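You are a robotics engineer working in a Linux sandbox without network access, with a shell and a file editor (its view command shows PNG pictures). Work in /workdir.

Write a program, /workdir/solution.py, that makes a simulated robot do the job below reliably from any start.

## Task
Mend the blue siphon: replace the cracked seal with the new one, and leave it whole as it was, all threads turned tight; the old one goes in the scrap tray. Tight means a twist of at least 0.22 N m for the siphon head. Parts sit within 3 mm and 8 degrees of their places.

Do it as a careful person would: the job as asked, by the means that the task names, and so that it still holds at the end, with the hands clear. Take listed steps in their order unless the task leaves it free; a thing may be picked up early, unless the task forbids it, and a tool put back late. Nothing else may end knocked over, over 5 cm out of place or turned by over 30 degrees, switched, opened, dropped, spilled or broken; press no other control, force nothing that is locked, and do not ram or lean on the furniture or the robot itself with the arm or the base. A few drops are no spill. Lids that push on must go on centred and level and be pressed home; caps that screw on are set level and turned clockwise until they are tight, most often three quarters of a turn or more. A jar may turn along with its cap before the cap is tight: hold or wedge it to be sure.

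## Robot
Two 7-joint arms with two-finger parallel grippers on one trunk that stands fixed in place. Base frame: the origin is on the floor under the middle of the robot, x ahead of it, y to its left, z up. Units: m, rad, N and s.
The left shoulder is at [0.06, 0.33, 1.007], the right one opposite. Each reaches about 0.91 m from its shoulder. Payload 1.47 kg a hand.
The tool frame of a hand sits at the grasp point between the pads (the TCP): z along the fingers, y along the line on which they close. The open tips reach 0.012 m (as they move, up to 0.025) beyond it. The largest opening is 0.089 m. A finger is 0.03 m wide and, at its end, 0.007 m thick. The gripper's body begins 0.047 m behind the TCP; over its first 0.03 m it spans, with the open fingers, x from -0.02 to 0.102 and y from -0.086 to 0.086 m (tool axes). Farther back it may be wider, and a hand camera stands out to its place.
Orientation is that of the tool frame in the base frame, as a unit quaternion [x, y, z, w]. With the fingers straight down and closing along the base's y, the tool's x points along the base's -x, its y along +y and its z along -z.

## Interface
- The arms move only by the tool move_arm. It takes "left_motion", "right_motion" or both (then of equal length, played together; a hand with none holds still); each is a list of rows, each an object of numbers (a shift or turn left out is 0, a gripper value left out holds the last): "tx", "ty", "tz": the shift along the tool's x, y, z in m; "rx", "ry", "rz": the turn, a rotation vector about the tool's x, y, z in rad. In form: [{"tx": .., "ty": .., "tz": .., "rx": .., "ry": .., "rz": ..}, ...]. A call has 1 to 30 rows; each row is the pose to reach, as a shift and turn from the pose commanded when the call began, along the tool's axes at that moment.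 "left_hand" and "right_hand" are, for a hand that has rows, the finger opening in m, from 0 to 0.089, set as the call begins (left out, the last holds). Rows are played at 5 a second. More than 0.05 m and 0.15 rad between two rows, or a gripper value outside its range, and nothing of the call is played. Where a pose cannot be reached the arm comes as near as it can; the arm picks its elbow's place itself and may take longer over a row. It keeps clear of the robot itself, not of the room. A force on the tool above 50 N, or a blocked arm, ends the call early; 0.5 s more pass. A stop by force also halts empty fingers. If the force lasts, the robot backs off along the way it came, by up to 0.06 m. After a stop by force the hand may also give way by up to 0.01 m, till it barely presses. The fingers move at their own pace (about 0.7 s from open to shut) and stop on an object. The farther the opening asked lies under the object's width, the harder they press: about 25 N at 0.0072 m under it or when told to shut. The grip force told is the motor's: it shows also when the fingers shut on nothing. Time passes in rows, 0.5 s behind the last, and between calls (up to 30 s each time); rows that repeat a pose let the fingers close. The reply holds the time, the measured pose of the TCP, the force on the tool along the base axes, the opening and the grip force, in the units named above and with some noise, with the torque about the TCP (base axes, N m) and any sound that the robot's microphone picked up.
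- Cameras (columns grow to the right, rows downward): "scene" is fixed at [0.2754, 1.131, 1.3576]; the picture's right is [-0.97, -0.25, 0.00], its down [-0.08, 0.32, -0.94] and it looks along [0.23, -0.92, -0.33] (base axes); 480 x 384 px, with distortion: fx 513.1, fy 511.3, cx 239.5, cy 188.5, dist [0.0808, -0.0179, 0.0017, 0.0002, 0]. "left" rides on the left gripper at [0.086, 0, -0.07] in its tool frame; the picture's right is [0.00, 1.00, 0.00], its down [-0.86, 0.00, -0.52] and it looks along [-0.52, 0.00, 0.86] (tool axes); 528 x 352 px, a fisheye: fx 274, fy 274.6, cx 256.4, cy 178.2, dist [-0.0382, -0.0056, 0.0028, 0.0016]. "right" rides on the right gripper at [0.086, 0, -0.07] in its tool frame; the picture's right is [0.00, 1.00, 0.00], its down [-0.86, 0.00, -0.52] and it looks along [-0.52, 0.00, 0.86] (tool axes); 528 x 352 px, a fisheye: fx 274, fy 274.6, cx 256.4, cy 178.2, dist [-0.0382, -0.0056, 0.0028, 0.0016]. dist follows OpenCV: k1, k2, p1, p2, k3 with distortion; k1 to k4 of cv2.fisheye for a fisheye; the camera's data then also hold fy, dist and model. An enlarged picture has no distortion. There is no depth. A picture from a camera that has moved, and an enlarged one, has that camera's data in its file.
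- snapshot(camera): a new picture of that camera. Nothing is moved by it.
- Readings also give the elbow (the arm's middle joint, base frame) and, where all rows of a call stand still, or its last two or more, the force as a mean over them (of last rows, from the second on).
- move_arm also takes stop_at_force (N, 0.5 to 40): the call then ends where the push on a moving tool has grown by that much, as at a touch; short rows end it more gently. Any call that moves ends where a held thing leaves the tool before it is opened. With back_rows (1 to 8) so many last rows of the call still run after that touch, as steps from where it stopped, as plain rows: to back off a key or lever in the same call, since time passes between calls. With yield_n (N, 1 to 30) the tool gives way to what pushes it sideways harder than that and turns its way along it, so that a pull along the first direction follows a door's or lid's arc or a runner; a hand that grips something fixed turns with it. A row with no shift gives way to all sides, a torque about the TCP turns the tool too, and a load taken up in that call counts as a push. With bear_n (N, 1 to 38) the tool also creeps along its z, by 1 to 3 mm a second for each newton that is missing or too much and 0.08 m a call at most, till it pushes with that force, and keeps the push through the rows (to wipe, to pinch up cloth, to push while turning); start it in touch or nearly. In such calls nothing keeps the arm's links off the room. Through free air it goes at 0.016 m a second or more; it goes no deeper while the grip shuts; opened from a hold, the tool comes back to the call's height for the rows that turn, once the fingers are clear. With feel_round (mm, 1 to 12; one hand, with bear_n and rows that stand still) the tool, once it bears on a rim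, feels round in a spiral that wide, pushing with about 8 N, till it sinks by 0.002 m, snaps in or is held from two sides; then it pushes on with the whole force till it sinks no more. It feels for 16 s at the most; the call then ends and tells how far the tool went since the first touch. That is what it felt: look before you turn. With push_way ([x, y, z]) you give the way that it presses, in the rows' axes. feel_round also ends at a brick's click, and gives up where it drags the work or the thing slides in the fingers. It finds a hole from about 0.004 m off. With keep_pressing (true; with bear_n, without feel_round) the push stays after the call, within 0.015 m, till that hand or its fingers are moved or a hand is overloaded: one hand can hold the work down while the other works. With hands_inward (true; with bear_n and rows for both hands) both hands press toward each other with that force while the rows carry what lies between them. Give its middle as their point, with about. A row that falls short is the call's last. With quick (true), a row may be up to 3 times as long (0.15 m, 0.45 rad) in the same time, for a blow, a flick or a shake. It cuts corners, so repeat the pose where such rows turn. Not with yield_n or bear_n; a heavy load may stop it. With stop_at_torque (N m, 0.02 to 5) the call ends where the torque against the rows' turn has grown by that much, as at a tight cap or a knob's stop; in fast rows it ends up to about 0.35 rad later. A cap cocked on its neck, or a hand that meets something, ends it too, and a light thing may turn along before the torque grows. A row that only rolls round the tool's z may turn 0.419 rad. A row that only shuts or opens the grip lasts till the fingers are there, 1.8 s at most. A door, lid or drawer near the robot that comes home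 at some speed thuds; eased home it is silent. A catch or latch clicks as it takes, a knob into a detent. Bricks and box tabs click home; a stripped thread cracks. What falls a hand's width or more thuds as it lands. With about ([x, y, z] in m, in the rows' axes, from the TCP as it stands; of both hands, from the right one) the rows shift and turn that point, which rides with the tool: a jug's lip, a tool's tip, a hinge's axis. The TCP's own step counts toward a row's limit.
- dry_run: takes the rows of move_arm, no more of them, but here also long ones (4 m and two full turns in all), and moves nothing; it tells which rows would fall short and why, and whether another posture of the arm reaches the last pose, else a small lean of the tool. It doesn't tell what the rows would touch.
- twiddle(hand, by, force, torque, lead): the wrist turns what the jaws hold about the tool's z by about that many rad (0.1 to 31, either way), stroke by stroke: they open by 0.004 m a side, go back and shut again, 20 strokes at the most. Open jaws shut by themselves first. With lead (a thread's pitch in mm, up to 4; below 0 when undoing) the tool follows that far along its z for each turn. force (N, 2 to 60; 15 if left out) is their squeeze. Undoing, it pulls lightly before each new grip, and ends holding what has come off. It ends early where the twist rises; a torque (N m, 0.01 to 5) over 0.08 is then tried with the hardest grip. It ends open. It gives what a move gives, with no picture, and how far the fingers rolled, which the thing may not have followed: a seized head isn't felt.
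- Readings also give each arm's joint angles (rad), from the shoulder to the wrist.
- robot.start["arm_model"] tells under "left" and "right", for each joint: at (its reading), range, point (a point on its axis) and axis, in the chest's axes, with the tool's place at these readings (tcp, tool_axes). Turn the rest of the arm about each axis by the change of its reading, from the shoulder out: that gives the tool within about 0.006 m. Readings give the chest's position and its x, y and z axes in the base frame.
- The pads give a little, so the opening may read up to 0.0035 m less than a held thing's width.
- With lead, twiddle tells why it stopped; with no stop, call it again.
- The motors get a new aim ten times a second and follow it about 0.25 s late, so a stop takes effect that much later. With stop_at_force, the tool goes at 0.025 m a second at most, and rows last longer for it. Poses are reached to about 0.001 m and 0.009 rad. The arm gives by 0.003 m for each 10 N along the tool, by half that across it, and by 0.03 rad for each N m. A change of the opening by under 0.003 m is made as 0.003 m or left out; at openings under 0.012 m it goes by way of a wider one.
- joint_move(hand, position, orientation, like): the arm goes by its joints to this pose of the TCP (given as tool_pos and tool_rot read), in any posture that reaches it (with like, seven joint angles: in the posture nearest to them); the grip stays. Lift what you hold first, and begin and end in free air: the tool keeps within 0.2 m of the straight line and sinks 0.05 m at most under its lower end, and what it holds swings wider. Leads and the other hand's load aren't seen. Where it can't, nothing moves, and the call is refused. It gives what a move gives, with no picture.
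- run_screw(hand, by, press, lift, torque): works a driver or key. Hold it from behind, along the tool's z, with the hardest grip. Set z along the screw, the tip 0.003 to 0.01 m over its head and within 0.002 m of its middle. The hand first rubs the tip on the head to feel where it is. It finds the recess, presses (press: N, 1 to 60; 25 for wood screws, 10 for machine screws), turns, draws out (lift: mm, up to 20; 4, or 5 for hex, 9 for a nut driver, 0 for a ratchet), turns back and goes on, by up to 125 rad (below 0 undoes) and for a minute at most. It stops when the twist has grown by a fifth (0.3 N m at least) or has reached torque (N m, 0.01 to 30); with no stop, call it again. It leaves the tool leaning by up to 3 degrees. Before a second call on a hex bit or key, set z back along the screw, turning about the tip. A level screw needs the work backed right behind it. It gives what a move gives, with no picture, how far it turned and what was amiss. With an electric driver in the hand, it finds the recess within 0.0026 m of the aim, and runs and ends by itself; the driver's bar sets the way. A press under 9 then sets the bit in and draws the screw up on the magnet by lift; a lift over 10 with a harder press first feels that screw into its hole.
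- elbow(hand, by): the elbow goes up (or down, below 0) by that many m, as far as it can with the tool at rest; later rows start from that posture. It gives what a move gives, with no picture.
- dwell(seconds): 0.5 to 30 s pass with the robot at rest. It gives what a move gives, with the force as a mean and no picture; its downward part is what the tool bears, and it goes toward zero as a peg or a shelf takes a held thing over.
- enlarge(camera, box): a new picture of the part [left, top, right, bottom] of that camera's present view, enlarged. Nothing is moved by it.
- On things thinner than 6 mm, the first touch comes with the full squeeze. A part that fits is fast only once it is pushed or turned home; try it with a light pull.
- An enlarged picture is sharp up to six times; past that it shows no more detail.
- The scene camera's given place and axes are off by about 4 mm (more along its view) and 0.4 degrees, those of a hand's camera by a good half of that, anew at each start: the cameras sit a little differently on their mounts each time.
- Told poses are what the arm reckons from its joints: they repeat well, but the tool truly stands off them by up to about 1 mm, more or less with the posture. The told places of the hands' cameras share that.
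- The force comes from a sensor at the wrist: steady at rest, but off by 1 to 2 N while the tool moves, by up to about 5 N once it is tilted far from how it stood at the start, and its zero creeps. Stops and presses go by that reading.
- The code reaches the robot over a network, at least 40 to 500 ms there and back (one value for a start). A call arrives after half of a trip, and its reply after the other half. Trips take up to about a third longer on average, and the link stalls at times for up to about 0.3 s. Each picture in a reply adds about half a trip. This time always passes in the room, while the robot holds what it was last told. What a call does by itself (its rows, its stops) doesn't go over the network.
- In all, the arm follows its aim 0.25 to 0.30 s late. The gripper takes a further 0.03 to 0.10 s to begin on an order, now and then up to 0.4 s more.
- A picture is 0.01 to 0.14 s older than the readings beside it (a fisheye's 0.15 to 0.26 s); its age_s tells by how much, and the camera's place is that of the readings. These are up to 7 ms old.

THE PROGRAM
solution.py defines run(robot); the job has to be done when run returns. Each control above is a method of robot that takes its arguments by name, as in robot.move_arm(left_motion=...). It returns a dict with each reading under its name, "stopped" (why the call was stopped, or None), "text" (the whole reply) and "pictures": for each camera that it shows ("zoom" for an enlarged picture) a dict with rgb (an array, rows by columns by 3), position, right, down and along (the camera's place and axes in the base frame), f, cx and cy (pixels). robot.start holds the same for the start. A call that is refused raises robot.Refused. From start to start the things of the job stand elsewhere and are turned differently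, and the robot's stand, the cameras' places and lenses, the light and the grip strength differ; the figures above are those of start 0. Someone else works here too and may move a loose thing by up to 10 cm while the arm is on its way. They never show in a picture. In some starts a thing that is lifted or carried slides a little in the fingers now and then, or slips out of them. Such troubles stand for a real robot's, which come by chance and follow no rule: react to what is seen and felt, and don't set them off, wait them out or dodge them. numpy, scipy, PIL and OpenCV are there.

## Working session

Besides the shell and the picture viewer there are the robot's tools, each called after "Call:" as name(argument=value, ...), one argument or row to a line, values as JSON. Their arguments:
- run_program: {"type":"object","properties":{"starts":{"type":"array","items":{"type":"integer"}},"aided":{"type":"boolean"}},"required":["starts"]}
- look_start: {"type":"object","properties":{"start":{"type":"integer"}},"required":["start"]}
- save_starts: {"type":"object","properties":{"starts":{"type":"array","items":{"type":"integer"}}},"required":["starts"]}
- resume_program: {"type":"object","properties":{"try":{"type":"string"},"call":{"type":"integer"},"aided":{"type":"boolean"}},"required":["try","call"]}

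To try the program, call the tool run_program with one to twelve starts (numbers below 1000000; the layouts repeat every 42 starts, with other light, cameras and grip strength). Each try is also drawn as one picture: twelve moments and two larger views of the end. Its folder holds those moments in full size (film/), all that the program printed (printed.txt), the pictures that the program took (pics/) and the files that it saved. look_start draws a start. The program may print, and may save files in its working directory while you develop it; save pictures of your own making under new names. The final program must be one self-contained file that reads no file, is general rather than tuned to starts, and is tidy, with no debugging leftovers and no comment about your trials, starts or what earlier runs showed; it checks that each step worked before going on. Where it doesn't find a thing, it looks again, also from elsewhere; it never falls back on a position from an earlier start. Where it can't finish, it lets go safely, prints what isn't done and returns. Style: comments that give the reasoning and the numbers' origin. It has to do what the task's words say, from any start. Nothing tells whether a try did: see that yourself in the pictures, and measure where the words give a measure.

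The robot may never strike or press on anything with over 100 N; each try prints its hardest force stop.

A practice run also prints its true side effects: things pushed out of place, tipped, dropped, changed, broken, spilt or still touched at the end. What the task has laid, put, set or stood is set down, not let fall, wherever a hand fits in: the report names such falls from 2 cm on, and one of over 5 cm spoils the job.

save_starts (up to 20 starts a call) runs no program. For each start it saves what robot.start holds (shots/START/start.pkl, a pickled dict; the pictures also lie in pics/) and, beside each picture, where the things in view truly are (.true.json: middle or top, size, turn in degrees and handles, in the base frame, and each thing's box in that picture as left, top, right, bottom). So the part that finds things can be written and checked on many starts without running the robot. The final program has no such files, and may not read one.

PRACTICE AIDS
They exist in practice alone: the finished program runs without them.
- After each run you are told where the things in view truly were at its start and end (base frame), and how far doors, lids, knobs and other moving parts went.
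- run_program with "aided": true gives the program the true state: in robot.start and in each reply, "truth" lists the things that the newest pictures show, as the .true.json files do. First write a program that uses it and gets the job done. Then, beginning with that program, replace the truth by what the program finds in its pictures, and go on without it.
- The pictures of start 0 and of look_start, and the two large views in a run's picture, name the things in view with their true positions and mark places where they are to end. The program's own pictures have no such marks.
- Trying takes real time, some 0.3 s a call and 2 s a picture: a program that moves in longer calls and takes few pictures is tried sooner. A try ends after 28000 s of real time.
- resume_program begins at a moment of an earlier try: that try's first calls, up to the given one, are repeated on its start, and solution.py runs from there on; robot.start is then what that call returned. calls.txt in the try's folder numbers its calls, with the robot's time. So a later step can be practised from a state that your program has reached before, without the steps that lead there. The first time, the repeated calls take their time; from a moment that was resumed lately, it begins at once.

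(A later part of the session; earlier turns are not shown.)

Call:
run_program(
  starts=[1020,1023,1028,1018,1022,1024,1029,1030,1031,1032,1033,1034],
  aided=true,
)

```text
start 1020: the program ran to its end; ended at 929 s after 466 calls; force stops 0; side effects: none; picture: runs/073_start1020/film.png
truly, at the start (base frame, m): siphon flask middle [0.456, -0.127, 0.829], turned -110.0 degrees; new seal middle [0.53, -0.264, 0.753], turned -75.0 degrees; siphon head middle [0.456, -0.128, 0.938], turned -110.0 degrees; scrap top [0.615, -0.06, 0.744], turned 36.0 degrees; scrap tray middle [0.615, -0.06, 0.754], turned 36.0 degrees
truly, at the end (base frame, m): siphon flask middle [0.457, -0.127, 0.829], turned -108.0 degrees; new seal middle [0.458, -0.126, 0.92], turned -66.0 degrees; brass valve middle [0.458, -0.127, 0.936], turned 79.0 degrees; siphon head middle [0.668, -0.209, 0.775], turned -68.0 degrees; cracked seal middle [0.616, -0.059, 0.753], turned -109.0 degrees; scrap top [0.616, -0.06, 0.744], turned 35.0 degrees; grate bar middle [0.434, -0.43, 0.757], turned 0.0 degrees; grate bar middle [0.47, -0.43, 0.757], turned 0.0 degrees; grate bar middle [0.506, -0.43, 0.757], turned 0.0 degrees
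drop valve 277 [0.51, -0.051, 0.75] 91 | seen [512. -51. 751.] 84
drop valve 376 [0.512, -0.196, 0.75] 91 | seen [ 515. -197.  751.] 93
VALVE HOME 464
The siphon is mended.
rel 12.0 466

start 1023: the program ran to its end; ended at 818 s after 446 calls; force stops 0; side effects: ss valve on the floor; picture: runs/073_start1023/film.png
truly, at the start (base frame, m): siphon flask middle [0.382, -0.073, 0.829], turned -93.0 degrees; new seal middle [0.377, -0.184, 0.753], turned -86.0 degrees; siphon head middle [0.382, -0.073, 0.938], turned -93.0 degrees; scrap top [0.532, -0.065, 0.744], turned 28.0 degrees; scrap tray middle [0.532, -0.065, 0.754], turned 28.0 degrees; spares dish middle [0.377, -0.184, 0.746], turned -86.0 degrees
truly, at the end (base frame, m): siphon flask middle [0.379, -0.073, 0.829], turned -91.0 degrees; new seal middle [0.377, -0.184, 0.753], turned -86.0 degrees; siphon head middle [0.526, -0.221, 0.775], turned -68.0 degrees; cracked seal middle [0.379, -0.073, 0.92], turned -90.0 degrees; scrap top [0.532, -0.065, 0.744], turned 28.0 degrees; grate bar middle [0.384, -0.38, 0.757], turned 0.0 degrees; grate bar middle [0.42, -0.38, 0.757], turned 0.0 degrees; grate bar middle [0.456, -0.38, 0.757], turned 0.0 degrees; firebrick middle [0.378, -0.533, 0.751], turned 0.0 degrees; grate bar middle [0.492, -0.38, 0.757], turned 0.0 degrees; grate bar middle [0.528, -0.38, 0.757], turned 0.0 degrees
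drop valve 441 [1.66, 1.241, 0.01] 91 | seen [ 600. -136.  752.] 0
Stopped: the valve is nowhere to be seen.
Not done: the cracked seal into the scrap tray; the new seal into the flask; the valve into the new seal; the head back on, tight.
rel 5.0 446

start 1028: the program ran to its end; ended at 923 s after 531 calls; force stops 0; side effects: none; picture: runs/073_start1028/film.png
truly, at the start (base frame, m): siphon flask middle [0.452, -0.028, 0.829], turned -121.0 degrees; new seal middle [0.485, -0.167, 0.753], turned -88.0 degrees; siphon head middle [0.452, -0.029, 0.938], turned -121.0 degrees; scrap top [0.64, 0.055, 0.744], turned -90.0 degrees
truly, at the end (base frame, m): siphon flask middle [0.453, -0.029, 0.829], turned -120.0 degrees; new seal middle [0.453, -0.029, 0.92], turned -78.0 degrees; brass valve middle [0.502, -0.056, 0.751], turned -68.0 degrees; siphon head middle [0.612, -0.101, 0.775], turned -77.0 degrees; cracked seal middle [0.641, 0.056, 0.753], turned -163.0 degrees; scrap top [0.64, 0.055, 0.744], turned -90.0 degrees; grate bar middle [0.434, -0.38, 0.757], turned 0.0 degrees; grate bar middle [0.47, -0.38, 0.757], turned 0.0 degrees; firebrick middle [0.428, -0.533, 0.751], turned 0.0 degrees; grate bar middle [0.506, -0.38, 0.757], turned 0.0 degrees
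drop valve 158 [0.502, -0.056, 0.751] 131 | seen [502. -57. 752.] 130
Stopped: the same step keeps failing.
Not done: the valve into the new seal; the head back on, tight.
rel 12.0 531

start 1018: the program ran to its end; ended at 476 s after 298 calls; force stops 0; side effects: none; picture: runs/073_start1018/film.png
truly, at the start (base frame, m): siphon flask middle [0.447, 0.154, 0.829], turned -60.0 degrees; new seal middle [0.533, -0.114, 0.753], turned -68.0 degrees; siphon head middle [0.447, 0.154, 0.938], turned -60.0 degrees; scrap top [0.59, 0.155, 0.744], turned -90.0 degrees
truly, at the end (base frame, m): siphon flask middle [0.448, 0.154, 0.829], turned -60.0 degrees; new seal middle [0.448, 0.154, 0.92], turned -71.0 degrees; brass valve middle [0.513, 0.092, 0.752], turned 75.0 degrees; siphon head middle [0.487, 0.028, 0.775], turned 158.0 degrees; cracked seal middle [0.6, 0.157, 0.753], turned -13.0 degrees; scrap top [0.6, 0.158, 0.744], turned -85.0 degrees; firebrick middle [0.378, -0.433, 0.751], turned 0.0 degrees; grate bar middle [0.384, -0.28, 0.757], turned 0.0 degrees; firebrick middle [0.378, -0.519, 0.751], turned 0.0 degrees; grate bar middle [0.42, -0.28, 0.757], turned 0.0 degrees; grate bar middle [0.456, -0.28, 0.757], turned 0.0 degrees; grate bar middle [0.492, -0.28, 0.757], turned 0.0 degrees
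drop valve 151 [0.513, 0.092, 0.752] 51 | seen [514.  92. 752.] 51
Stopped: the same step keeps failing.
Not done: the valve into the new seal; the head back on, tight.
rel 19.0 298

start 1022: the program ran to its end; ended at 855 s after 523 calls; force stops 0; side effects: none; picture: runs/073_start1022/film.png
truly, at the start (base frame, m): siphon flask middle [0.55, 0.139, 0.829], turned -70.0 degrees; new seal middle [0.509, -0.058, 0.753], turned -72.0 degrees; siphon head middle [0.55, 0.138, 0.938], turned -70.0 degrees; scrap top [0.686, 0.103, 0.744], turned -106.0 degrees
truly, at the end (base frame, m): siphon flask middle [0.552, 0.138, 0.829], turned -69.0 degrees; new seal middle [0.552, 0.138, 0.92], turned -86.0 degrees; brass valve middle [0.552, 0.137, 0.936], turned 127.0 degrees; siphon head middle [0.457, 0.223, 0.775], turned -34.0 degrees; cracked seal middle [0.687, 0.103, 0.753], turned -68.0 degrees; scrap top [0.686, 0.103, 0.744], turned -106.0 degrees; firebrick middle [0.478, -0.383, 0.751], turned 0.0 degrees; firebrick middle [0.478, -0.469, 0.751], turned 0.0 degrees
drop valve 189 [0.816, -0.031, 0.752] 51 | seen [817. -31. 752.] 52
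drop valve 448 [0.81, -0.105, 0.751] 131 | seen [ 810. -104.  752.] 128
VALVE HOME 521
The siphon is mended.
rel 13.0 523

start 1024: the program ran to its end; ended at 797 s after 473 calls; force stops 0; side effects: none; picture: runs/073_start1024/film.png
truly, at the start (base frame, m): siphon flask middle [0.42, 0.042, 0.829], turned -61.0 degrees; new seal middle [0.553, -0.085, 0.753], turned -91.0 degrees; siphon head middle [0.42, 0.042, 0.938], turned -61.0 degrees; scrap top [0.575, 0.052, 0.744], turned -72.0 degrees
truly, at the end (base frame, m): siphon flask middle [0.421, 0.042, 0.829], turned -60.0 degrees; new seal middle [0.421, 0.041, 0.92], turned -100.0 degrees; brass valve middle [0.421, 0.041, 0.936], turned 57.0 degrees; siphon head middle [0.395, -0.089, 0.775], turned -52.0 degrees; cracked seal middle [0.576, 0.052, 0.753], turned -70.0 degrees; scrap top [0.576, 0.052, 0.744], turned -72.0 degrees; firebrick middle [0.378, -0.433, 0.751], turned 0.0 degrees; grate bar middle [0.384, -0.28, 0.757], turned 0.0 degrees; firebrick middle [0.378, -0.519, 0.751], turned 0.0 degrees; grate bar middle [0.42, -0.28, 0.757], turned 0.0 degrees; grate bar middle [0.456, -0.28, 0.757], turned 0.0 degrees; grate bar middle [0.492, -0.28, 0.757], turned 0.0 degrees
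drop valve 207 [0.509, -0.001, 0.752] 51 | seen [511.  -1. 752.] 131
drop valve 421 [0.46, -0.119, 0.75] 91 | seen [ 461. -118.  751.] 87
VALVE HOME 471
The siphon is mended.
rel 20.0 473

start 1029: the program ran to its end; ended at 700 s after 396 calls; force stops 0; side effects: ss valve on the floor; picture: runs/073_start1029/film.png
truly, at the start (base frame, m): siphon flask middle [0.569, 0.092, 0.829], turned -77.0 degrees; new seal middle [0.699, -0.14, 0.753], turned -121.0 degrees; siphon head middle [0.569, 0.091, 0.938], turned -77.0 degrees; scrap top [0.74, 0.105, 0.744], turned -90.0 degrees
truly, at the end (base frame, m): siphon flask middle [0.57, 0.091, 0.829], turned -78.0 degrees; new seal middle [0.699, -0.14, 0.753], turned -121.0 degrees; brass valve middle [0.013, 1.105, 0.01], turned -102.0 degrees; siphon head middle [0.608, -0.033, 0.775], turned 145.0 degrees; cracked seal middle [0.57, 0.091, 0.92], turned -77.0 degrees; scrap top [0.74, 0.105, 0.744], turned -90.0 degrees
drop valve 393 [0.013, 1.105, 0.01] 91 | seen [530. -58. 752.] 0
Stopped: the valve is nowhere to be seen.
Not done: the cracked seal into the scrap tray; the new seal into the flask; the valve into the new seal; the head back on, tight.
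rel 17.0 396

start 1030: the program ran to its end; ended at 859 s after 457 calls; force stops 0; side effects: ss valve on the floor; picture: runs/073_start1030/film.png
truly, at the start (base frame, m): siphon flask middle [0.516, -0.02, 0.829], turned -46.0 degrees; new seal middle [0.674, -0.021, 0.753], turned -111.0 degrees; siphon head middle [0.516, -0.02, 0.938], turned -46.0 degrees; scrap top [0.69, 0.105, 0.744], turned -90.0 degrees
truly, at the end (base frame, m): siphon flask middle [0.515, -0.021, 0.829], turned -46.0 degrees; new seal middle [0.514, -0.021, 0.92], turned -119.0 degrees; siphon head middle [0.584, -0.137, 0.775], turned -11.0 degrees; cracked seal middle [0.689, 0.105, 0.753], turned -53.0 degrees; scrap top [0.69, 0.105, 0.744], turned -90.0 degrees; grate bar middle [0.484, -0.33, 0.757], turned 0.0 degrees; firebrick middle [0.478, -0.483, 0.751], turned 0.0 degrees
drop valve 319 [0.38, 0.144, 0.01] 91 | seen [ 574. -266.  753.] 38
Stopped: the right arm was stopped on its way: the arm fell short.
Not done: the valve into the new seal; the head back on, tight.
rel 17.0 457

start 1031: the program ran to its end; ended at 1154 s after 639 calls; force stops 0; side effects: none; picture: runs/073_start1031/film.png
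truly, at the start (base frame, m): siphon flask middle [0.451, 0.092, 0.829], turned -112.0 degrees; new seal middle [0.445, -0.056, 0.753], turned -106.0 degrees; siphon head middle [0.451, 0.092, 0.938], turned -112.0 degrees; scrap top [0.623, 0.126, 0.744], turned -108.0 degrees; grate bar middle [0.434, -0.23, 0.757], turned 0.0 degrees; grate bar middle [0.47, -0.23, 0.757], turned 0.0 degrees; spares dish middle [0.445, -0.056, 0.746], turned -106.0 degrees; grate bar middle [0.506, -0.23, 0.757], turned 0.0 degrees
truly, at the end (base frame, m): siphon flask middle [0.452, 0.092, 0.829], turned -112.0 degrees; new seal middle [0.453, 0.092, 0.92], turned -98.0 degrees; brass valve middle [0.597, 0.148, 0.754], turned 32.0 degrees; siphon head middle [0.58, -0.017, 0.775], turned -74.0 degrees; cracked seal middle [0.627, 0.126, 0.753], turned -112.0 degrees; scrap top [0.626, 0.126, 0.744], turned -109.0 degrees; firebrick middle [0.428, -0.383, 0.751], turned 0.0 degrees; firebrick middle [0.428, -0.469, 0.751], turned 0.0 degrees; grate bar middle [0.434, -0.23, 0.757], turned 0.0 degrees
drop valve 145 [0.568, 0.241, 0.752] 0 | seen [568. 240. 752.] 0
drop valve 636 [0.597, 0.148, 0.754] 91 | seen [510. 139. 752.] 0
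Stopped: the valve is nowhere to be seen.
Not done: the valve into the new seal; the head back on, tight.
rel 14.0 639

start 1032: the program ran to its end; ended at 728 s after 412 calls; force stops 0; side effects: none; picture: runs/073_start1032/film.png
truly, at the start (base frame, m): siphon flask middle [0.533, 0.145, 0.829], turned -88.0 degrees; new seal middle [0.52, -0.024, 0.753], turned -57.0 degrees; siphon head middle [0.533, 0.144, 0.938], turned -88.0 degrees; scrap top [0.69, 0.155, 0.744], turned -90.0 degrees
truly, at the end (base frame, m): siphon flask middle [0.534, 0.144, 0.829], turned -88.0 degrees; new seal middle [0.533, 0.145, 0.92], turned -38.0 degrees; brass valve middle [0.533, 0.146, 0.936], turned 4.0 degrees; siphon head middle [0.661, 0.008, 0.775], turned -48.0 degrees; cracked seal middle [0.69, 0.155, 0.753], turned -63.0 degrees; scrap top [0.69, 0.155, 0.744], turned -90.0 degrees; firebrick middle [0.478, -0.433, 0.751], turned 0.0 degrees; grate bar middle [0.484, -0.28, 0.757], turned 0.0 degrees
drop valve 155 [0.629, 0.101, 0.751] 131 | seen [628. 101. 752.] 51
drop valve 281 [0.556, -0.135, 0.75] 91 | seen [ 554. -135.  750.] 93
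drop valve 346 [0.577, -0.127, 0.75] 91 | seen [ 576. -126.  751.] 95
drop valve 371 [0.576, -0.139, 0.752] 0 | seen [ 575. -138.  752.] 0
drop valve 386 [0.575, -0.139, 0.752] 0 | seen [ 575. -137.  752.] 0
VALVE HOME 410
The siphon is mended.
rel 20.0 412

start 1033: the program ran to its end; ended at 860 s after 520 calls; force stops 0; side effects: none; picture: runs/073_start1033/film.png
truly, at the start (base frame, m): siphon flask middle [0.597, 0.013, 0.829], turned -92.0 degrees; new seal middle [0.572, -0.101, 0.753], turned -98.0 degrees; siphon head middle [0.597, 0.013, 0.938], turned -92.0 degrees; scrap top [0.74, 0.155, 0.744], turned -90.0 degrees
truly, at the end (base frame, m): siphon flask middle [0.598, 0.013, 0.829], turned -91.0 degrees; new seal middle [0.599, 0.013, 0.92], turned -108.0 degrees; brass valve middle [0.888, -0.082, 0.751], turned 84.0 degrees; siphon head middle [0.572, 0.143, 0.775], turned -50.0 degrees; cracked seal middle [0.741, 0.155, 0.753], turned -93.0 degrees; scrap top [0.74, 0.155, 0.744], turned -90.0 degrees
drop valve 230 [0.742, -0.032, 0.75] 91 | seen [743. -32. 750.] 91
drop valve 316 [0.712, -0.1, 0.75] 91 | seen [ 713. -100.  750.] 91
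drop valve 412 [0.786, -0.169, 0.75] 91 | seen [ 785. -168.  751.] 94
drop valve 469 [0.77, -0.067, 0.751] 131 | seen [769. -67. 752.] 131
Stopped: neither hand has the reach and the room to move the valve.
Not done: the valve into the new seal; the head back on, tight.
rel 13.0 520

start 1034: the program ran to its end; ended at 680 s after 400 calls; force stops 0; side effects: none; picture: runs/073_start1034/film.png
truly, at the start (base frame, m): siphon flask middle [0.684, -0.105, 0.829], turned -85.0 degrees; new seal middle [0.515, -0.211, 0.753], turned -91.0 degrees; siphon head middle [0.684, -0.105, 0.938], turned -85.0 degrees; scrap top [0.508, -0.056, 0.744], turned 153.0 degrees; scrap tray middle [0.508, -0.056, 0.754], turned 153.0 degrees
truly, at the end (base frame, m): siphon flask middle [0.684, -0.104, 0.829], turned -84.0 degrees; new seal middle [0.683, -0.104, 0.92], turned -100.0 degrees; brass valve middle [0.684, -0.104, 0.935], turned 164.0 degrees; siphon head middle [0.652, -0.215, 0.775], turned 102.0 degrees; cracked seal middle [0.508, -0.055, 0.753], turned -79.0 degrees; scrap top [0.508, -0.056, 0.744], turned 153.0 degrees; grate bar middle [0.484, -0.38, 0.757], turned 0.0 degrees; grate bar middle [0.52, -0.38, 0.757], turned 0.0 degrees
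drop valve 152 [0.738, -0.26, 0.75] 91 | seen [ 737. -260.  750.] 93
drop valve 340 [0.491, -0.229, 0.754] 91 | seen [ 491. -229.  755.] 93
VALVE HOME 398
The siphon is mended.
rel 14.0 400
```

```bash
cd /workdir; for s in 1018 1028; do echo == $s; sed -n '/=== drop/,$p' runs/073_start$s/log.txt | cut -c1-220 | head -60; done
```

```text
== 1018
130 === drop valve [ 503.   108.5 1001.5]
131   ! left  [('heard', 'thud')]
136 look l valve NONE ([0.513, 0.092, 0.752], 51)
139 look l valve NONE ([0.513, 0.092, 0.752], 51)
142 scan left valve    -> [array([513.8,  92.3, 740. ]), array([561.7, 118.4, 740. ]), array([644.6, 123.3, 740. ])]
146 look l valve yaw 49 [514.3  92.1 752. ] y -75.5 lean 52 q [0.55] dguess [-1.9  9.4  4.4] err [1.3 0.1 0. ] 75.00 51
151 look l valve yaw -11 [514.3  91.7 752. ] y -76.5 lean 51 q [0.61] dguess [-1.7  8.9  4.2] err [ 1.3 -0.3  0. ] 75.00 51
151 recover -> None
151 choose_hand cracked seal tray -> ('left', -4, 0)
156 look l cracked seal yaw -4 [449.4 153.4 920.2] y -0.0 lean 0 q [0.93] dguess [ 0.5 -0.3  0.2] err [ 1.4 -0.6  0.2] -60.00 0
164 take left cracked seal  -> True
168 look l scrap tray yaw 6 [601.1 157.7 754. ] y 5.1 lean 0 q [0.63] dguess [9.1 1.7 0. ] err [ 1.1 -0.3  0. ] -85.00 0
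171 look l scrap tray yaw 6 [601.6 157.6 754. ] y 5.0 lean 0 q [0.62] dguess [ 0.5 -0.1  0. ] err [ 1.6 -0.4  0. ] -85.00 0
176 lower left  -> 0.10
181 look l scrap tray yaw 42 [602.  157.8 754. ] y 5.0 lean 0 q [0.56] dguess [0.4 0.2 0. ] err [ 2.  -0.2  0. ] -85.00 0
184 look l cracked seal yaw 42 [601.8 156.9 753.8] y 46.7 lean 0 q [0.98] dguess [-0.1 -0.7  0.8] err [ 1.8 -0.1  0.8] -13.00 0
184 move cracked seal tray -> None
184 choose_hand new seal flask -> ('left', 47, 0)
190 look l new seal yaw 47 [ 535.3 -113.9  753.4] y 22.5 lean 0 q [1.0] dguess [ 3.3 -1.9  0.4] err [2.3 0.1 0.4] -68.00 0
198 take left new seal  -> True
198 seating_yaw left  -> 39
202 look l flask yaw 39 [449.2 153.9 829. ] y -0.0 lean 0 q [1.0] dguess [-0.2  0.5  0. ] err [ 1.2 -0.1  0. ] -60.00 0
202 seating_yaw left  -> 39
207 lower left  -> 7.10
207   tap 7.10
209   tap 0.20
214 look l new seal yaw 39 [449.8 154.  920.3] y 14.8 lean 0 q [0.86] dguess [ 0.6 -0.6  0.3] err [1.8 0.  0.3] -71.00 0
214 move new seal flask -> None
214 choose_hand valve table -> ('left', 103, 0)
218 look l valve yaw 43 [514.1  92.8 751.4] y 104.8 lean 127 q [0.56] dguess [  4.6 -18.   14.7] err [ 1.1  0.8 -0.6] 75.00 51
218 take left valve  -> False
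218 move valve flask -> None
218 choose_hand valve table -> ('left', 105, 0)
221 look l valve yaw 45 [514.2  92.2 752. ] y -75.9 lean 52 q [0.7] dguess [ -4.8  18.6 -14.6] err [1.2 0.2 0. ] 75.00 51
221 take left valve  -> False
221 move valve flask -> None
221 choose_hand valve table -> ('left', 104, 0)
224 look l valve yaw 44 [514.3  92.9 751.4] y 104.8 lean 127 q [0.96] dguess [  5.  -18.5  14.6] err [ 1.3  0.9 -0.6] 75.00 51
224 take left valve  -> False
224 move valve flask -> None
224 choose_hand valve table -> ('left', 105, 0)
227 look l valve yaw 45 [514.3  92.1 752. ] y -75.9 lean 52 q [0.66] dguess [ -4.9  18.3 -14.6] err [1.3 0.1 0. ] 75.00 51
227 take left valve  -> False
227 move valve flask -> None
227 choose_hand valve table -> ('left', 104, 0)
230 look l valve yaw 44 [513.9  93.1 751.4] y 104.5 lean 128 q [0.55] dguess [  4.5 -18.   14.7] err [ 0.9  1.1 -0.6] 75.00 51
230 take left valve  -> False
230 move valve flask -> None
230 choose_hand valve table -> ('left', 105, 0)
233 look l valve yaw 45 [514.3  92.1 752. ] y -75.9 lean 52 q [0.95] dguess [ -4.5  18.1 -14.7] err [1.3 0.1 0. ] 75.00 51
233 take left valve  -> False
233 move valve flask -> None
233 choose_hand valve table -> ('left', 104, 0)
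236 look l valve yaw 44 [514.1  92.9 751.4] y 104.6 lean 128 q [0.6] dguess [  4.7 -18.3  14.8] err [ 1.1  0.9 -0.6] 75.00 51
236 take left valve  -> False
236 move valve flask -> None
236 choose_hand valve table -> ('left', 105, 0)
239 look l valve yaw 45 [514.2  92.  752. ] y -76.0 lean 52 q [0.43] dguess [ -4.8  18.2 -14.8] err [1.2 0.  0. ] 75.00 51
239 take left valve  -> False
239 move valve flask -> None
== 1028
129 === drop valve [ 570.6 -185.5 1001. ]
130   ! right  [('heard', 'thud')]
135 look r valve NONE None
138 look r valve NONE None
141 scan right valve    -> []
145 scan right valve    -> []
149 scan right valve    -> [array([502.2, -57.9, 740. ]), array([598.1,  15.1, 740. ]), array([681.1,  16.1, 740. ])]
153 look r valve yaw -109 [501.9 -56.6 751.3] y 126.9 lean 130 q [0.69] dguess [ 5.4 -6.4 19.3] err [-0.1 -0.6  0.3] -68.00 131
158 look r valve NONE ([0.502, -0.056, 0.751], 131)
158 recover -> None
158 choose_hand cracked seal tray -> ('right', -23, 0)
162 look r cracked seal yaw -23 [455.3 -28.5 919.5] y -0.0 lean 0 q [0.93] dguess [ 0.6  0.  -0.5] err [ 1.3 -0.5 -0.5] -120.00 0
170 take right cracked seal  -> True
174 look r scrap tray yaw -63 [641.   54.5 754. ] y -0.0 lean 0 q [0.8] dguess [-3.   2.5  0. ] err [ 1.  -0.5  0. ] -90.00 0
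179 lower right  -> -0.40
184 look r scrap tray yaw -66 [641.   54.5 754. ] y -0.0 lean 0 q [0.68] dguess [-0.   0.1  0. ] err [ 1.  -0.5  0. ] -90.00 0
187 look r cracked seal yaw -66 [642.   55.5 753.1] y -43.4 lean 0 q [0.91] dguess [0.2 0.7 0.1] err [ 1.  -0.5  0.1] -163.00 0
187 move cracked seal tray -> None
187 choose_hand new seal flask -> ('right', -29, 0)
193 look r new seal yaw -29 [ 478.6 -166.9  752.9] y 3.3 lean 0 q [1.0] dguess [-5.4  1.1 -0.1] err [ 1.6  0.1 -0.1] -88.00 0
201 take right new seal  -> True
201 seating_yaw right  -> -18
205 look r flask yaw -18 [454.6 -28.5 829. ] y -0.0 lean 0 q [1.0] dguess [-0.6 -0.1  0. ] err [1.6 0.5 0. ] -119.00 0
205 seating_yaw right  -> -18
210 lower right  -> -0.20
210   tap -0.20
215 look r new seal yaw -18 [454.6 -27.8 920.6] y 14.1 lean 0 q [0.99] dguess [0.1 0.4 0.6] err [1.6 0.2 0.6] -77.00 0
215 move new seal flask -> None
215 choose_hand valve table -> ('right', -233, -25)
220 look r valve yaw -103 [502.  -56.8 751.3] y 127.2 lean 130 q [0.71] dguess [ 0.2 -0.2 -0. ] err [ 0.  -0.8  0.3] -68.00 131
227 take right valve  -> False
227 move valve flask -> None
227 choose_hand valve table -> ('right', -253, -25)
232 look r valve yaw -103 [501.9 -56.8 751.3] y 127.0 lean 130 q [0.74] dguess [-0.2 -0.1 -0. ] err [-0.1 -0.8  0.3] -68.00 131
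239 take right valve  -> False
239 move valve flask -> None
239 choose_hand valve table -> ('right', -233, -25)
244 look r valve yaw -103 [502.  -56.5 751.3] y 127.1 lean 129 q [0.7] dguess [ 0.1  0.3 -0. ] err [-0.  -0.5  0.3] -68.00 131
251 take right valve  -> False
251 move valve flask -> None
251 choose_hand valve table -> ('right', -253, -25)
256 look r valve yaw -103 [501.9 -56.5 751.3] y 127.0 lean 130 q [0.7] dguess [-0.1  0.   0. ] err [-0.1 -0.5  0.3] -68.00 131
263 take right valve  -> False
263 move valve flask -> None
263 choose_hand valve table -> ('right', -233, -25)
268 look r valve yaw -103 [502.  -56.6 751.3] y 126.8 lean 130 q [0.71] dguess [ 0.  -0.1  0. ] err [-0.  -0.6  0.3] -68.00 131
275 take right valve  -> False
275 move valve flask -> None
275 choose_hand valve table -> ('right', -253, -25)
280 look r valve yaw -103 [501.9 -56.7 751.3] y 127.0 lean 130 q [0.71] dguess [ 0.  -0.1 -0.1] err [-0.1 -0.7  0.3] -68.00 131
287 take right valve  -> False
287 move valve flask -> None
287 choose_hand valve table -> ('right', -233, -25)
292 look r valve yaw -103 [501.8 -56.5 751.3] y 127.1 lean 130 q [0.75] dguess [-0.1  0.2  0. ] err [-0.2 -0.5  0.3] -68.00 131
299 take right valve  -> False
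299 move valve flask -> None
299 choose_hand valve table -> ('right', -253, -25)
304 look r valve yaw -103 [501.8 -56.5 751.3] y 127.0 lean 130 q [0.73] dguess [-0.1  0.1 -0. ] err [-0.2 -0.5  0.3] -68.00 131
311 take right valve  -> False
311 move valve flask -> None
```

```bash
cd /workdir; awk '$1>=216 && $1<=240' runs/073_start1028/moves.txt | cut -c1-170; sed -n '/^311/,$p' runs/073_start1028/log.txt | grep choose | cut -c1-100; ls runs/073_start1028/pics | sed -n 20,50p | tr '\n' ' '
```

```text
216 t381.9 r n4 [0.5065, -0.0458, 0.9935] yaw -18.3 tilt 0.3 F[-0.2, -0.4, -0.2] T[0.06, -0.04, 0.0] w0.0448 0.0 q[-0.023, 0.229, 0.654, 1.733, -0.141, 1.232, -2.154] el[
217 t384.8 r n11 [0.4926, -0.0828, 0.9502] yaw -102.9 tilt -0.1 F[-0.2, -0.6, -0.4] T[0.09, -0.03, 0.0] w0.0448 0.0 q[0.038, 0.129, 0.501, 1.951, -0.066, 1.082, -0.775] e
218 t385.6 r n1 [0.4931, -0.0823, 0.9217] yaw -102.9 tilt 0.1 F[0.1, -0.4, 0.1] T[0.06, 0.02, -0.02] w0.0448 0.1 q[0.044, 0.161, 0.497, 2.004, -0.087, 0.998, -0.763] el[0
221 t388.7 r n1 [0.4927, -0.0837, 0.9604] yaw -103.5 tilt 0.0 F[0.1, -1.0, -0.3] T[0.11, 0.01, 0.02] w0.0448 0.1 q[0.04, 0.112, 0.497, 1.941, -0.059, 1.101, -0.773] el[0.
222 t392.7 r n17 [0.5072, -0.0636, 0.9612] yaw 127.0 tilt -24.8 F[0.4, -0.5, -0.1] T[0.06, 0.06, 0.0] w0.0448 0.0 q[0.124, 0.265, 0.271, 1.765, 0.365, 1.26, 1.176] el[0.1
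223 t393.8 r n2 [0.5075, -0.0637, 0.8806] yaw 127.3 tilt -25.2 F[-0.3, 0.1, -0.2] T[0.0, -0.03, 0.0] w0.0448 0.0 q[0.133, 0.358, 0.267, 1.876, 0.382, 1.068, 1.101] el[0.2
226 t397.3 r n18 [0.5083, -0.0648, 0.858] yaw 127.2 tilt -25.2 F[0.7, -1.5, 0.4] T[0.02, 0.01, 0.02] w0.0448 0.9 q[0.138, 0.393, 0.264, 1.892, 0.382, 1.019, 1.082] el[0.2
227 t398.5 r n3 [0.5069, -0.0632, 0.8802] yaw 127.1 tilt -24.6 F[-0.1, -0.4, -0.2] T[0.05, 0.0, -0.03] w0.0448 0.1 q[0.141, 0.354, 0.264, 1.88, 0.374, 1.063, 1.108] el[0.
228 t399.7 r n2 [0.5076, -0.0634, 0.9607] yaw 127.1 tilt -24.6 F[0.1, -0.6, -0.6] T[0.09, 0.01, -0.02] w0.0448 0.1 q[0.133, 0.262, 0.262, 1.768, 0.367, 1.255, 1.173] el[0
229 t403.7 r n17 [0.4925, -0.0823, 0.9613] yaw -102.6 tilt -0.3 F[-0.1, -0.4, -0.2] T[0.04, -0.01, -0.01] w0.0448 0.1 q[0.08, 0.113, 0.461, 1.936, -0.063, 1.107, -0.785] 
230 t404.5 r n1 [0.493, -0.0828, 0.9214] yaw -102.8 tilt 0.1 F[-0.2, -0.1, 0.9] T[-0.01, -0.04, -0.01] w0.0448 0.0 q[0.084, 0.157, 0.454, 2.004, -0.077, 0.998, -0.775] el
233 t407.6 r n1 [0.4921, -0.0828, 0.9604] yaw -102.8 tilt 0.2 F[-0.1, -0.7, 0.0] T[0.11, -0.02, 0.02] w0.0448 0.1 q[0.08, 0.11, 0.457, 1.941, -0.051, 1.101, -0.792] el[0.
234 t412.0 r n19 [0.5049, -0.0664, 0.9602] yaw 106.8 tilt -24.8 F[0.0, -0.4, -0.2] T[0.05, -0.01, -0.01] w0.0448 0.0 q[0.157, 0.138, 0.222, 1.951, 0.463, 1.065, 1.426] el
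235 t413.1 r n2 [0.5047, -0.0651, 0.921] yaw 106.8 tilt -24.8 F[0.1, -0.3, 0.2] T[0.04, 0.01, 0.0] w0.0448 0.0 q[0.164, 0.187, 0.225, 2.005, 0.478, 0.967, 1.386] el[0.161
238 t417.7 r n26 [0.5055, -0.0659, 0.8706] yaw 106.8 tilt -25.2 F[0.0, -0.9, 0.1] T[0.03, 0.01, 0.01] w0.0448 0.2 q[0.168, 0.269, 0.229, 2.051, 0.511, 0.855, 1.323] el[0.
239 t419.5 r n6 [0.5036, -0.0653, 0.9212] yaw 106.8 tilt -24.7 F[0.0, -0.6, 0.1] T[0.07, -0.02, -0.04] w0.0448 0.1 q[0.169, 0.18, 0.223, 2.012, 0.48, 0.965, 1.386] el[0.1
240 t420.7 r n2 [0.504, -0.0656, 0.9599] yaw 107.3 tilt -25.1 F[-0.2, -0.4, 0.1] T[0.02, -0.03, -0.04] w0.0448 0.1 q[0.161, 0.14, 0.216, 1.95, 0.469, 1.07, 1.412] el[0.14
311 choose_hand valve table -> ('right', -233, -25)
323 choose_hand valve table -> ('right', -253, -25)
335 choose_hand valve table -> ('right', -233, -25)
347 choose_hand valve table -> ('right', -253, -25)
359 choose_hand valve table -> ('right', -233, -25)
371 choose_hand valve table -> ('right', -253, -25)
383 choose_hand valve table -> ('right', -233, -25)
395 choose_hand valve table -> ('right', -253, -25)
407 choose_hand valve table -> ('right', -233, -25)
419 choose_hand valve table -> ('right', -253, -25)
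431 choose_hand valve table -> ('right', -233, -25)
443 choose_hand valve table -> ('right', -253, -25)
455 choose_hand valve table -> ('right', -233, -25)
467 choose_hand valve table -> ('right', -253, -25)
479 choose_hand valve table -> ('right', -233, -25)
491 choose_hand valve table -> ('right', -253, -25)
503 choose_hand valve table -> ('right', -233, -25)
515 choose_hand valve table -> ('right', -253, -25)
053_zoom.png 070_zoom.json 070_zoom.png 085_zoom.json 085_zoom.png 100_zoom.json 100_zoom.png 114_zoom.json 114_zoom.png 146_zoom.json 146_zoom.png 150_zoom.json 150_zoom.png 153_zoom.json 153_zoom.png 167_zoom.json 167_zoom.png 170_zoom.json 170_zoom.png 173_zoom.json 173_zoom.png 178_zoom.json 178_zoom.png 182_zoom.json 182_zoom.png 187_zoom.json 187_zoom.png 192_zoom.json 192_zoom.png 196_zoom.json 196_zoom.png 
```

```bash
cd /workdir; cat t36.py; python3 t36.py 2>&1 | cut -c1-230 | tail -40
```

```text
import glob,re
for d in sorted(glob.glob('runs/06[0-46-9]_start*')):
    try: L=open(d+'/log.txt').read().split('\n'); M={l.split()[0]:l for l in open(d+'/moves.txt')}
    except: continue
    for i,l in enumerate(L):
        if 'left the tool' in l:
            n=l.split()[0]; m=M[n]; pos=re.search(r'\[.*?\]',m).group(0)
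            nxt=[x for x in L[i+1:i+60] if ' look ' in x and 'NONE' not in x]
            rec=next((x.split()[0] for x in L[i+1:] if 'recover' in x),None)
            prev=[x for x in L[:i] if ' take ' in x or 'choose_hand' in x][-1]
            print(d[5:],n,pos,'|',prev[:44],'|',rec,'|',re.sub(r'q \[.*','',nxt[0])[:80] if nxt else None)
060_start90 148 [0.479, -0.0471, 0.944] | 137 choose_hand cracked seal tray -> ('right | None | 154 look r scrap tray yaw -216 [ 685.1 -123.9  754. ] y 69.7 lean 0 
060_start91 178 [0.3886, -0.1927, 0.7763] | 166 choose_hand new seal flask -> ('right',  | 223 | 184 look r flask yaw -80 [453.3 -24.4 829. ] y -0.0 lean 0 
060_start91 206 [0.6473, -0.1209, 0.9102] | 205 take right valve  -> True | 223 | 220 look r valve yaw -70 [686.7 -59.3 750.6] y -104.4 lean 86 
060_start93 127 [0.3975, 0.0101, 1.0013] | 115 choose_hand valve table -> ('left', 237, | 132 | 132 look l valve yaw 236 [398.1  11.9 937.9] y -0.0 lean 0 
060_start94 147 [0.4467, 0.1529, 0.9438] | 137 choose_hand cracked seal tray -> ('left' | None | 153 look l scrap tray yaw 246 [590.3 154.9 754. ] y -0.1 lean 0 
060_start94 178 [0.5332, -0.1135, 0.7763] | 166 choose_hand new seal flask -> ('left', 2 | None | 184 look l flask yaw 229 [446.9 153.6 829. ] y -0.0 lean 0 
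060_start99 227 [0.5929, -0.2389, 0.9947] | 226 take right valve  -> True | 240 | 232 look r valve yaw -90 [ 600.6 -262.1  750.3] y -72.1 lean 91 
062_start1002 371 [0.4854, -0.0077, 0.7808] | 343 take left head  -> True | None | 385 look l new seal yaw 206 [628.2 -61.5 756.8] y -154.3 lean 90 
062_start1004 462 [0.5769, 0.0603, 0.8148] | 460 take right new seal  -> True | 482 | 476 look r new seal yaw -184 [684.3  93.2 748.5] y -180.0 lean 180 
063_start113 182 [0.671, -0.0339, 0.7777] | 170 choose_hand new seal flask -> ('left', 1 | None | 189 look l flask yaw 160 [603.5  80.  829. ] y -0.0 lean 0 
063_start118 148 [0.4841, -0.0823, 0.944] | 138 choose_hand cracked seal tray -> ('right | None | 155 look r scrap tray yaw -80 [640.8   4.1 754. ] y 42.4 lean 0 
063_start118 178 [0.5746, -0.2052, 0.7774] | 168 choose_hand new seal flask -> ('right',  | None | 185 look r flask yaw -107 [483.7 -82.  829. ] y -0.0 lean 0 
063_start119 224 [0.5355, -0.1643, 0.906] | 223 take right valve  -> True | 230 | 230 look r valve yaw -301 [ 533.8 -164.6  751.7] y -0.0 lean 0 
064_start131 253 [0.5283, -0.073, 0.8276] | 222 take right valve  -> True | 261 | 258 look l head yaw 231 [532.1 -81.1 774.6] y -142.5 lean 0 
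064_start132 206 [0.5972, -0.0203, 0.8182] | 193 choose_hand valve flask -> ('right', -21 | 217 | 211 look r valve yaw -230 [585.2 -40.8 750.3] y -119.0 lean 91 
064_start132 228 [0.5865, -0.0405, 0.8175] | 217 choose_hand valve table -> ('right', -29 | 236 | 233 look r valve yaw -299 [590.3 -37.9 750.4] y -117.6 lean 92 
064_start132 330 [0.6323, -0.2644, 0.9642] | 329 take right head  -> True | 390 | 381 look r head yaw -213 [ 871.3 -261.2  775.7] y 87.0 lean 161 
064_start134 188 [0.6251, -0.094, 0.777] | 176 choose_hand new seal flask -> ('left', 1 | None | 195 look l flask yaw 147 [562.7  43.8 829. ] y -0.0 lean 0 
066_start137 217 [0.5319, -0.0727, 0.7856] | 205 choose_hand valve flask -> ('right', -25 | 222 | 222 look r valve yaw -242 [531.1 -73.4 753.2] y -0.0 lean 0 
066_start138 148 [0.4562, -0.1284, 0.9437] | 137 choose_hand cracked seal tray -> ('right | None | 155 look r scrap tray yaw -33 [615.5 -61.4 754. ] y 35.8 lean 0 
066_start139 149 [0.501, 0.1577, 0.9436] | 138 choose_hand cracked seal tray -> ('left' | None | 156 look l scrap tray yaw 139 [640.4 154.2 754. ] y -0.2 lean 0 
066_start142 257 [0.408, -0.0882, 0.9417] | 256 take left head  -> True | self.recover() | 271 look l head yaw 130 [542.5 -84.7 780.5] y -102.8 lean 65 
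066_start148 190 [0.673, -0.021, 0.7771] | 180 choose_hand new seal flask -> ('left', 2 | None | 197 look l flask yaw 272 [513.5 -19.7 829. ] y -0.0 lean 0 
067_start142 257 [0.4086, -0.0864, 0.9106] | 256 take left head  -> True | 277 | 274 look l head yaw 130 [ 437.  -153.   767.8] y -45.1 lean 94 
067_start151 129 [0.6394, 0.1161, 1.001] | 128 take left valve  -> True | 146 | 135 look l valve yaw 320 [637.9 100.6 750.3] y -101.8 lean 91 
068_start157 216 [0.5373, -0.0365, 0.9925] | 215 take left valve  -> True | 233 | 222 look l valve yaw 12 [522.7 -29.8 750.5] y 150.6 lean 93 
068_start157 696 [0.515, -0.0252, 0.7837] | 685 choose_hand valve table -> ('right', -56 | 706 | 701 look r valve yaw -57 [516.1 -26.8 750.5] y 123.8 lean 93 
069_start157 210 [0.5332, -0.0401, 0.9546] | 209 take left valve  -> True | 229 | 224 look l valve yaw 202 [573.2   0.2 751.2] y -138.9 lean 80 
069_start157 303 [0.6462, -0.0168, 0.8273] | 269 take left valve  -> True | 308 | 308 look l head yaw 70 [640.7 -12.1 775.1] y -75.9 lean 0 
069_start166 132 [0.4996, 0.1845, 0.8352] | 130 take left valve  -> True | 149 | 146 look l valve yaw 212 [545.2 220.1 750.6] y -145.2 lean 94 
069_start166 270 [0.6562, 0.0219, 0.9452] | 269 take left head  -> True | 290 | 287 look l head yaw 31 [618.5 -80.1 766.8] y 98.5 lean 93 
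069_start168 152 [0.6126, 0.0163, 0.9441] | 141 choose_hand cracked seal tray -> ('left' | None | 159 look l scrap tray yaw 100 [691.5 155.8 754. ] y -0.1 lean 0 
069_start168 187 [0.5034, -0.1042, 0.777] | 172 choose_hand new seal flask -> ('left', 1 | None | 194 look l flask yaw 107 [612.9  16.7 829. ] y -0.0 lean 0 
069_start170 219 [0.4991, 0.1203, 0.9948] | 217 take left valve  -> True | 238 | 235 look l valve yaw 185 [552.4  70.2 750.4] y 161.1 lean 92 
069_start171 161 [0.5253, -0.0038, 0.9446] | 137 choose_hand cracked seal tray -> ('left' | self.recover() | None
069_start171 243 [0.651, 0.0351, 0.905] | 137 choose_hand cracked seal tray -> ('left' | self.recover() | None
069_start173 131 [0.6446, 0.1761, 1.0013] | 130 take left valve  -> True | 209 | 204 look l valve yaw 85 [573.9  67.5 750.5] y 92.3 lean 88 
```

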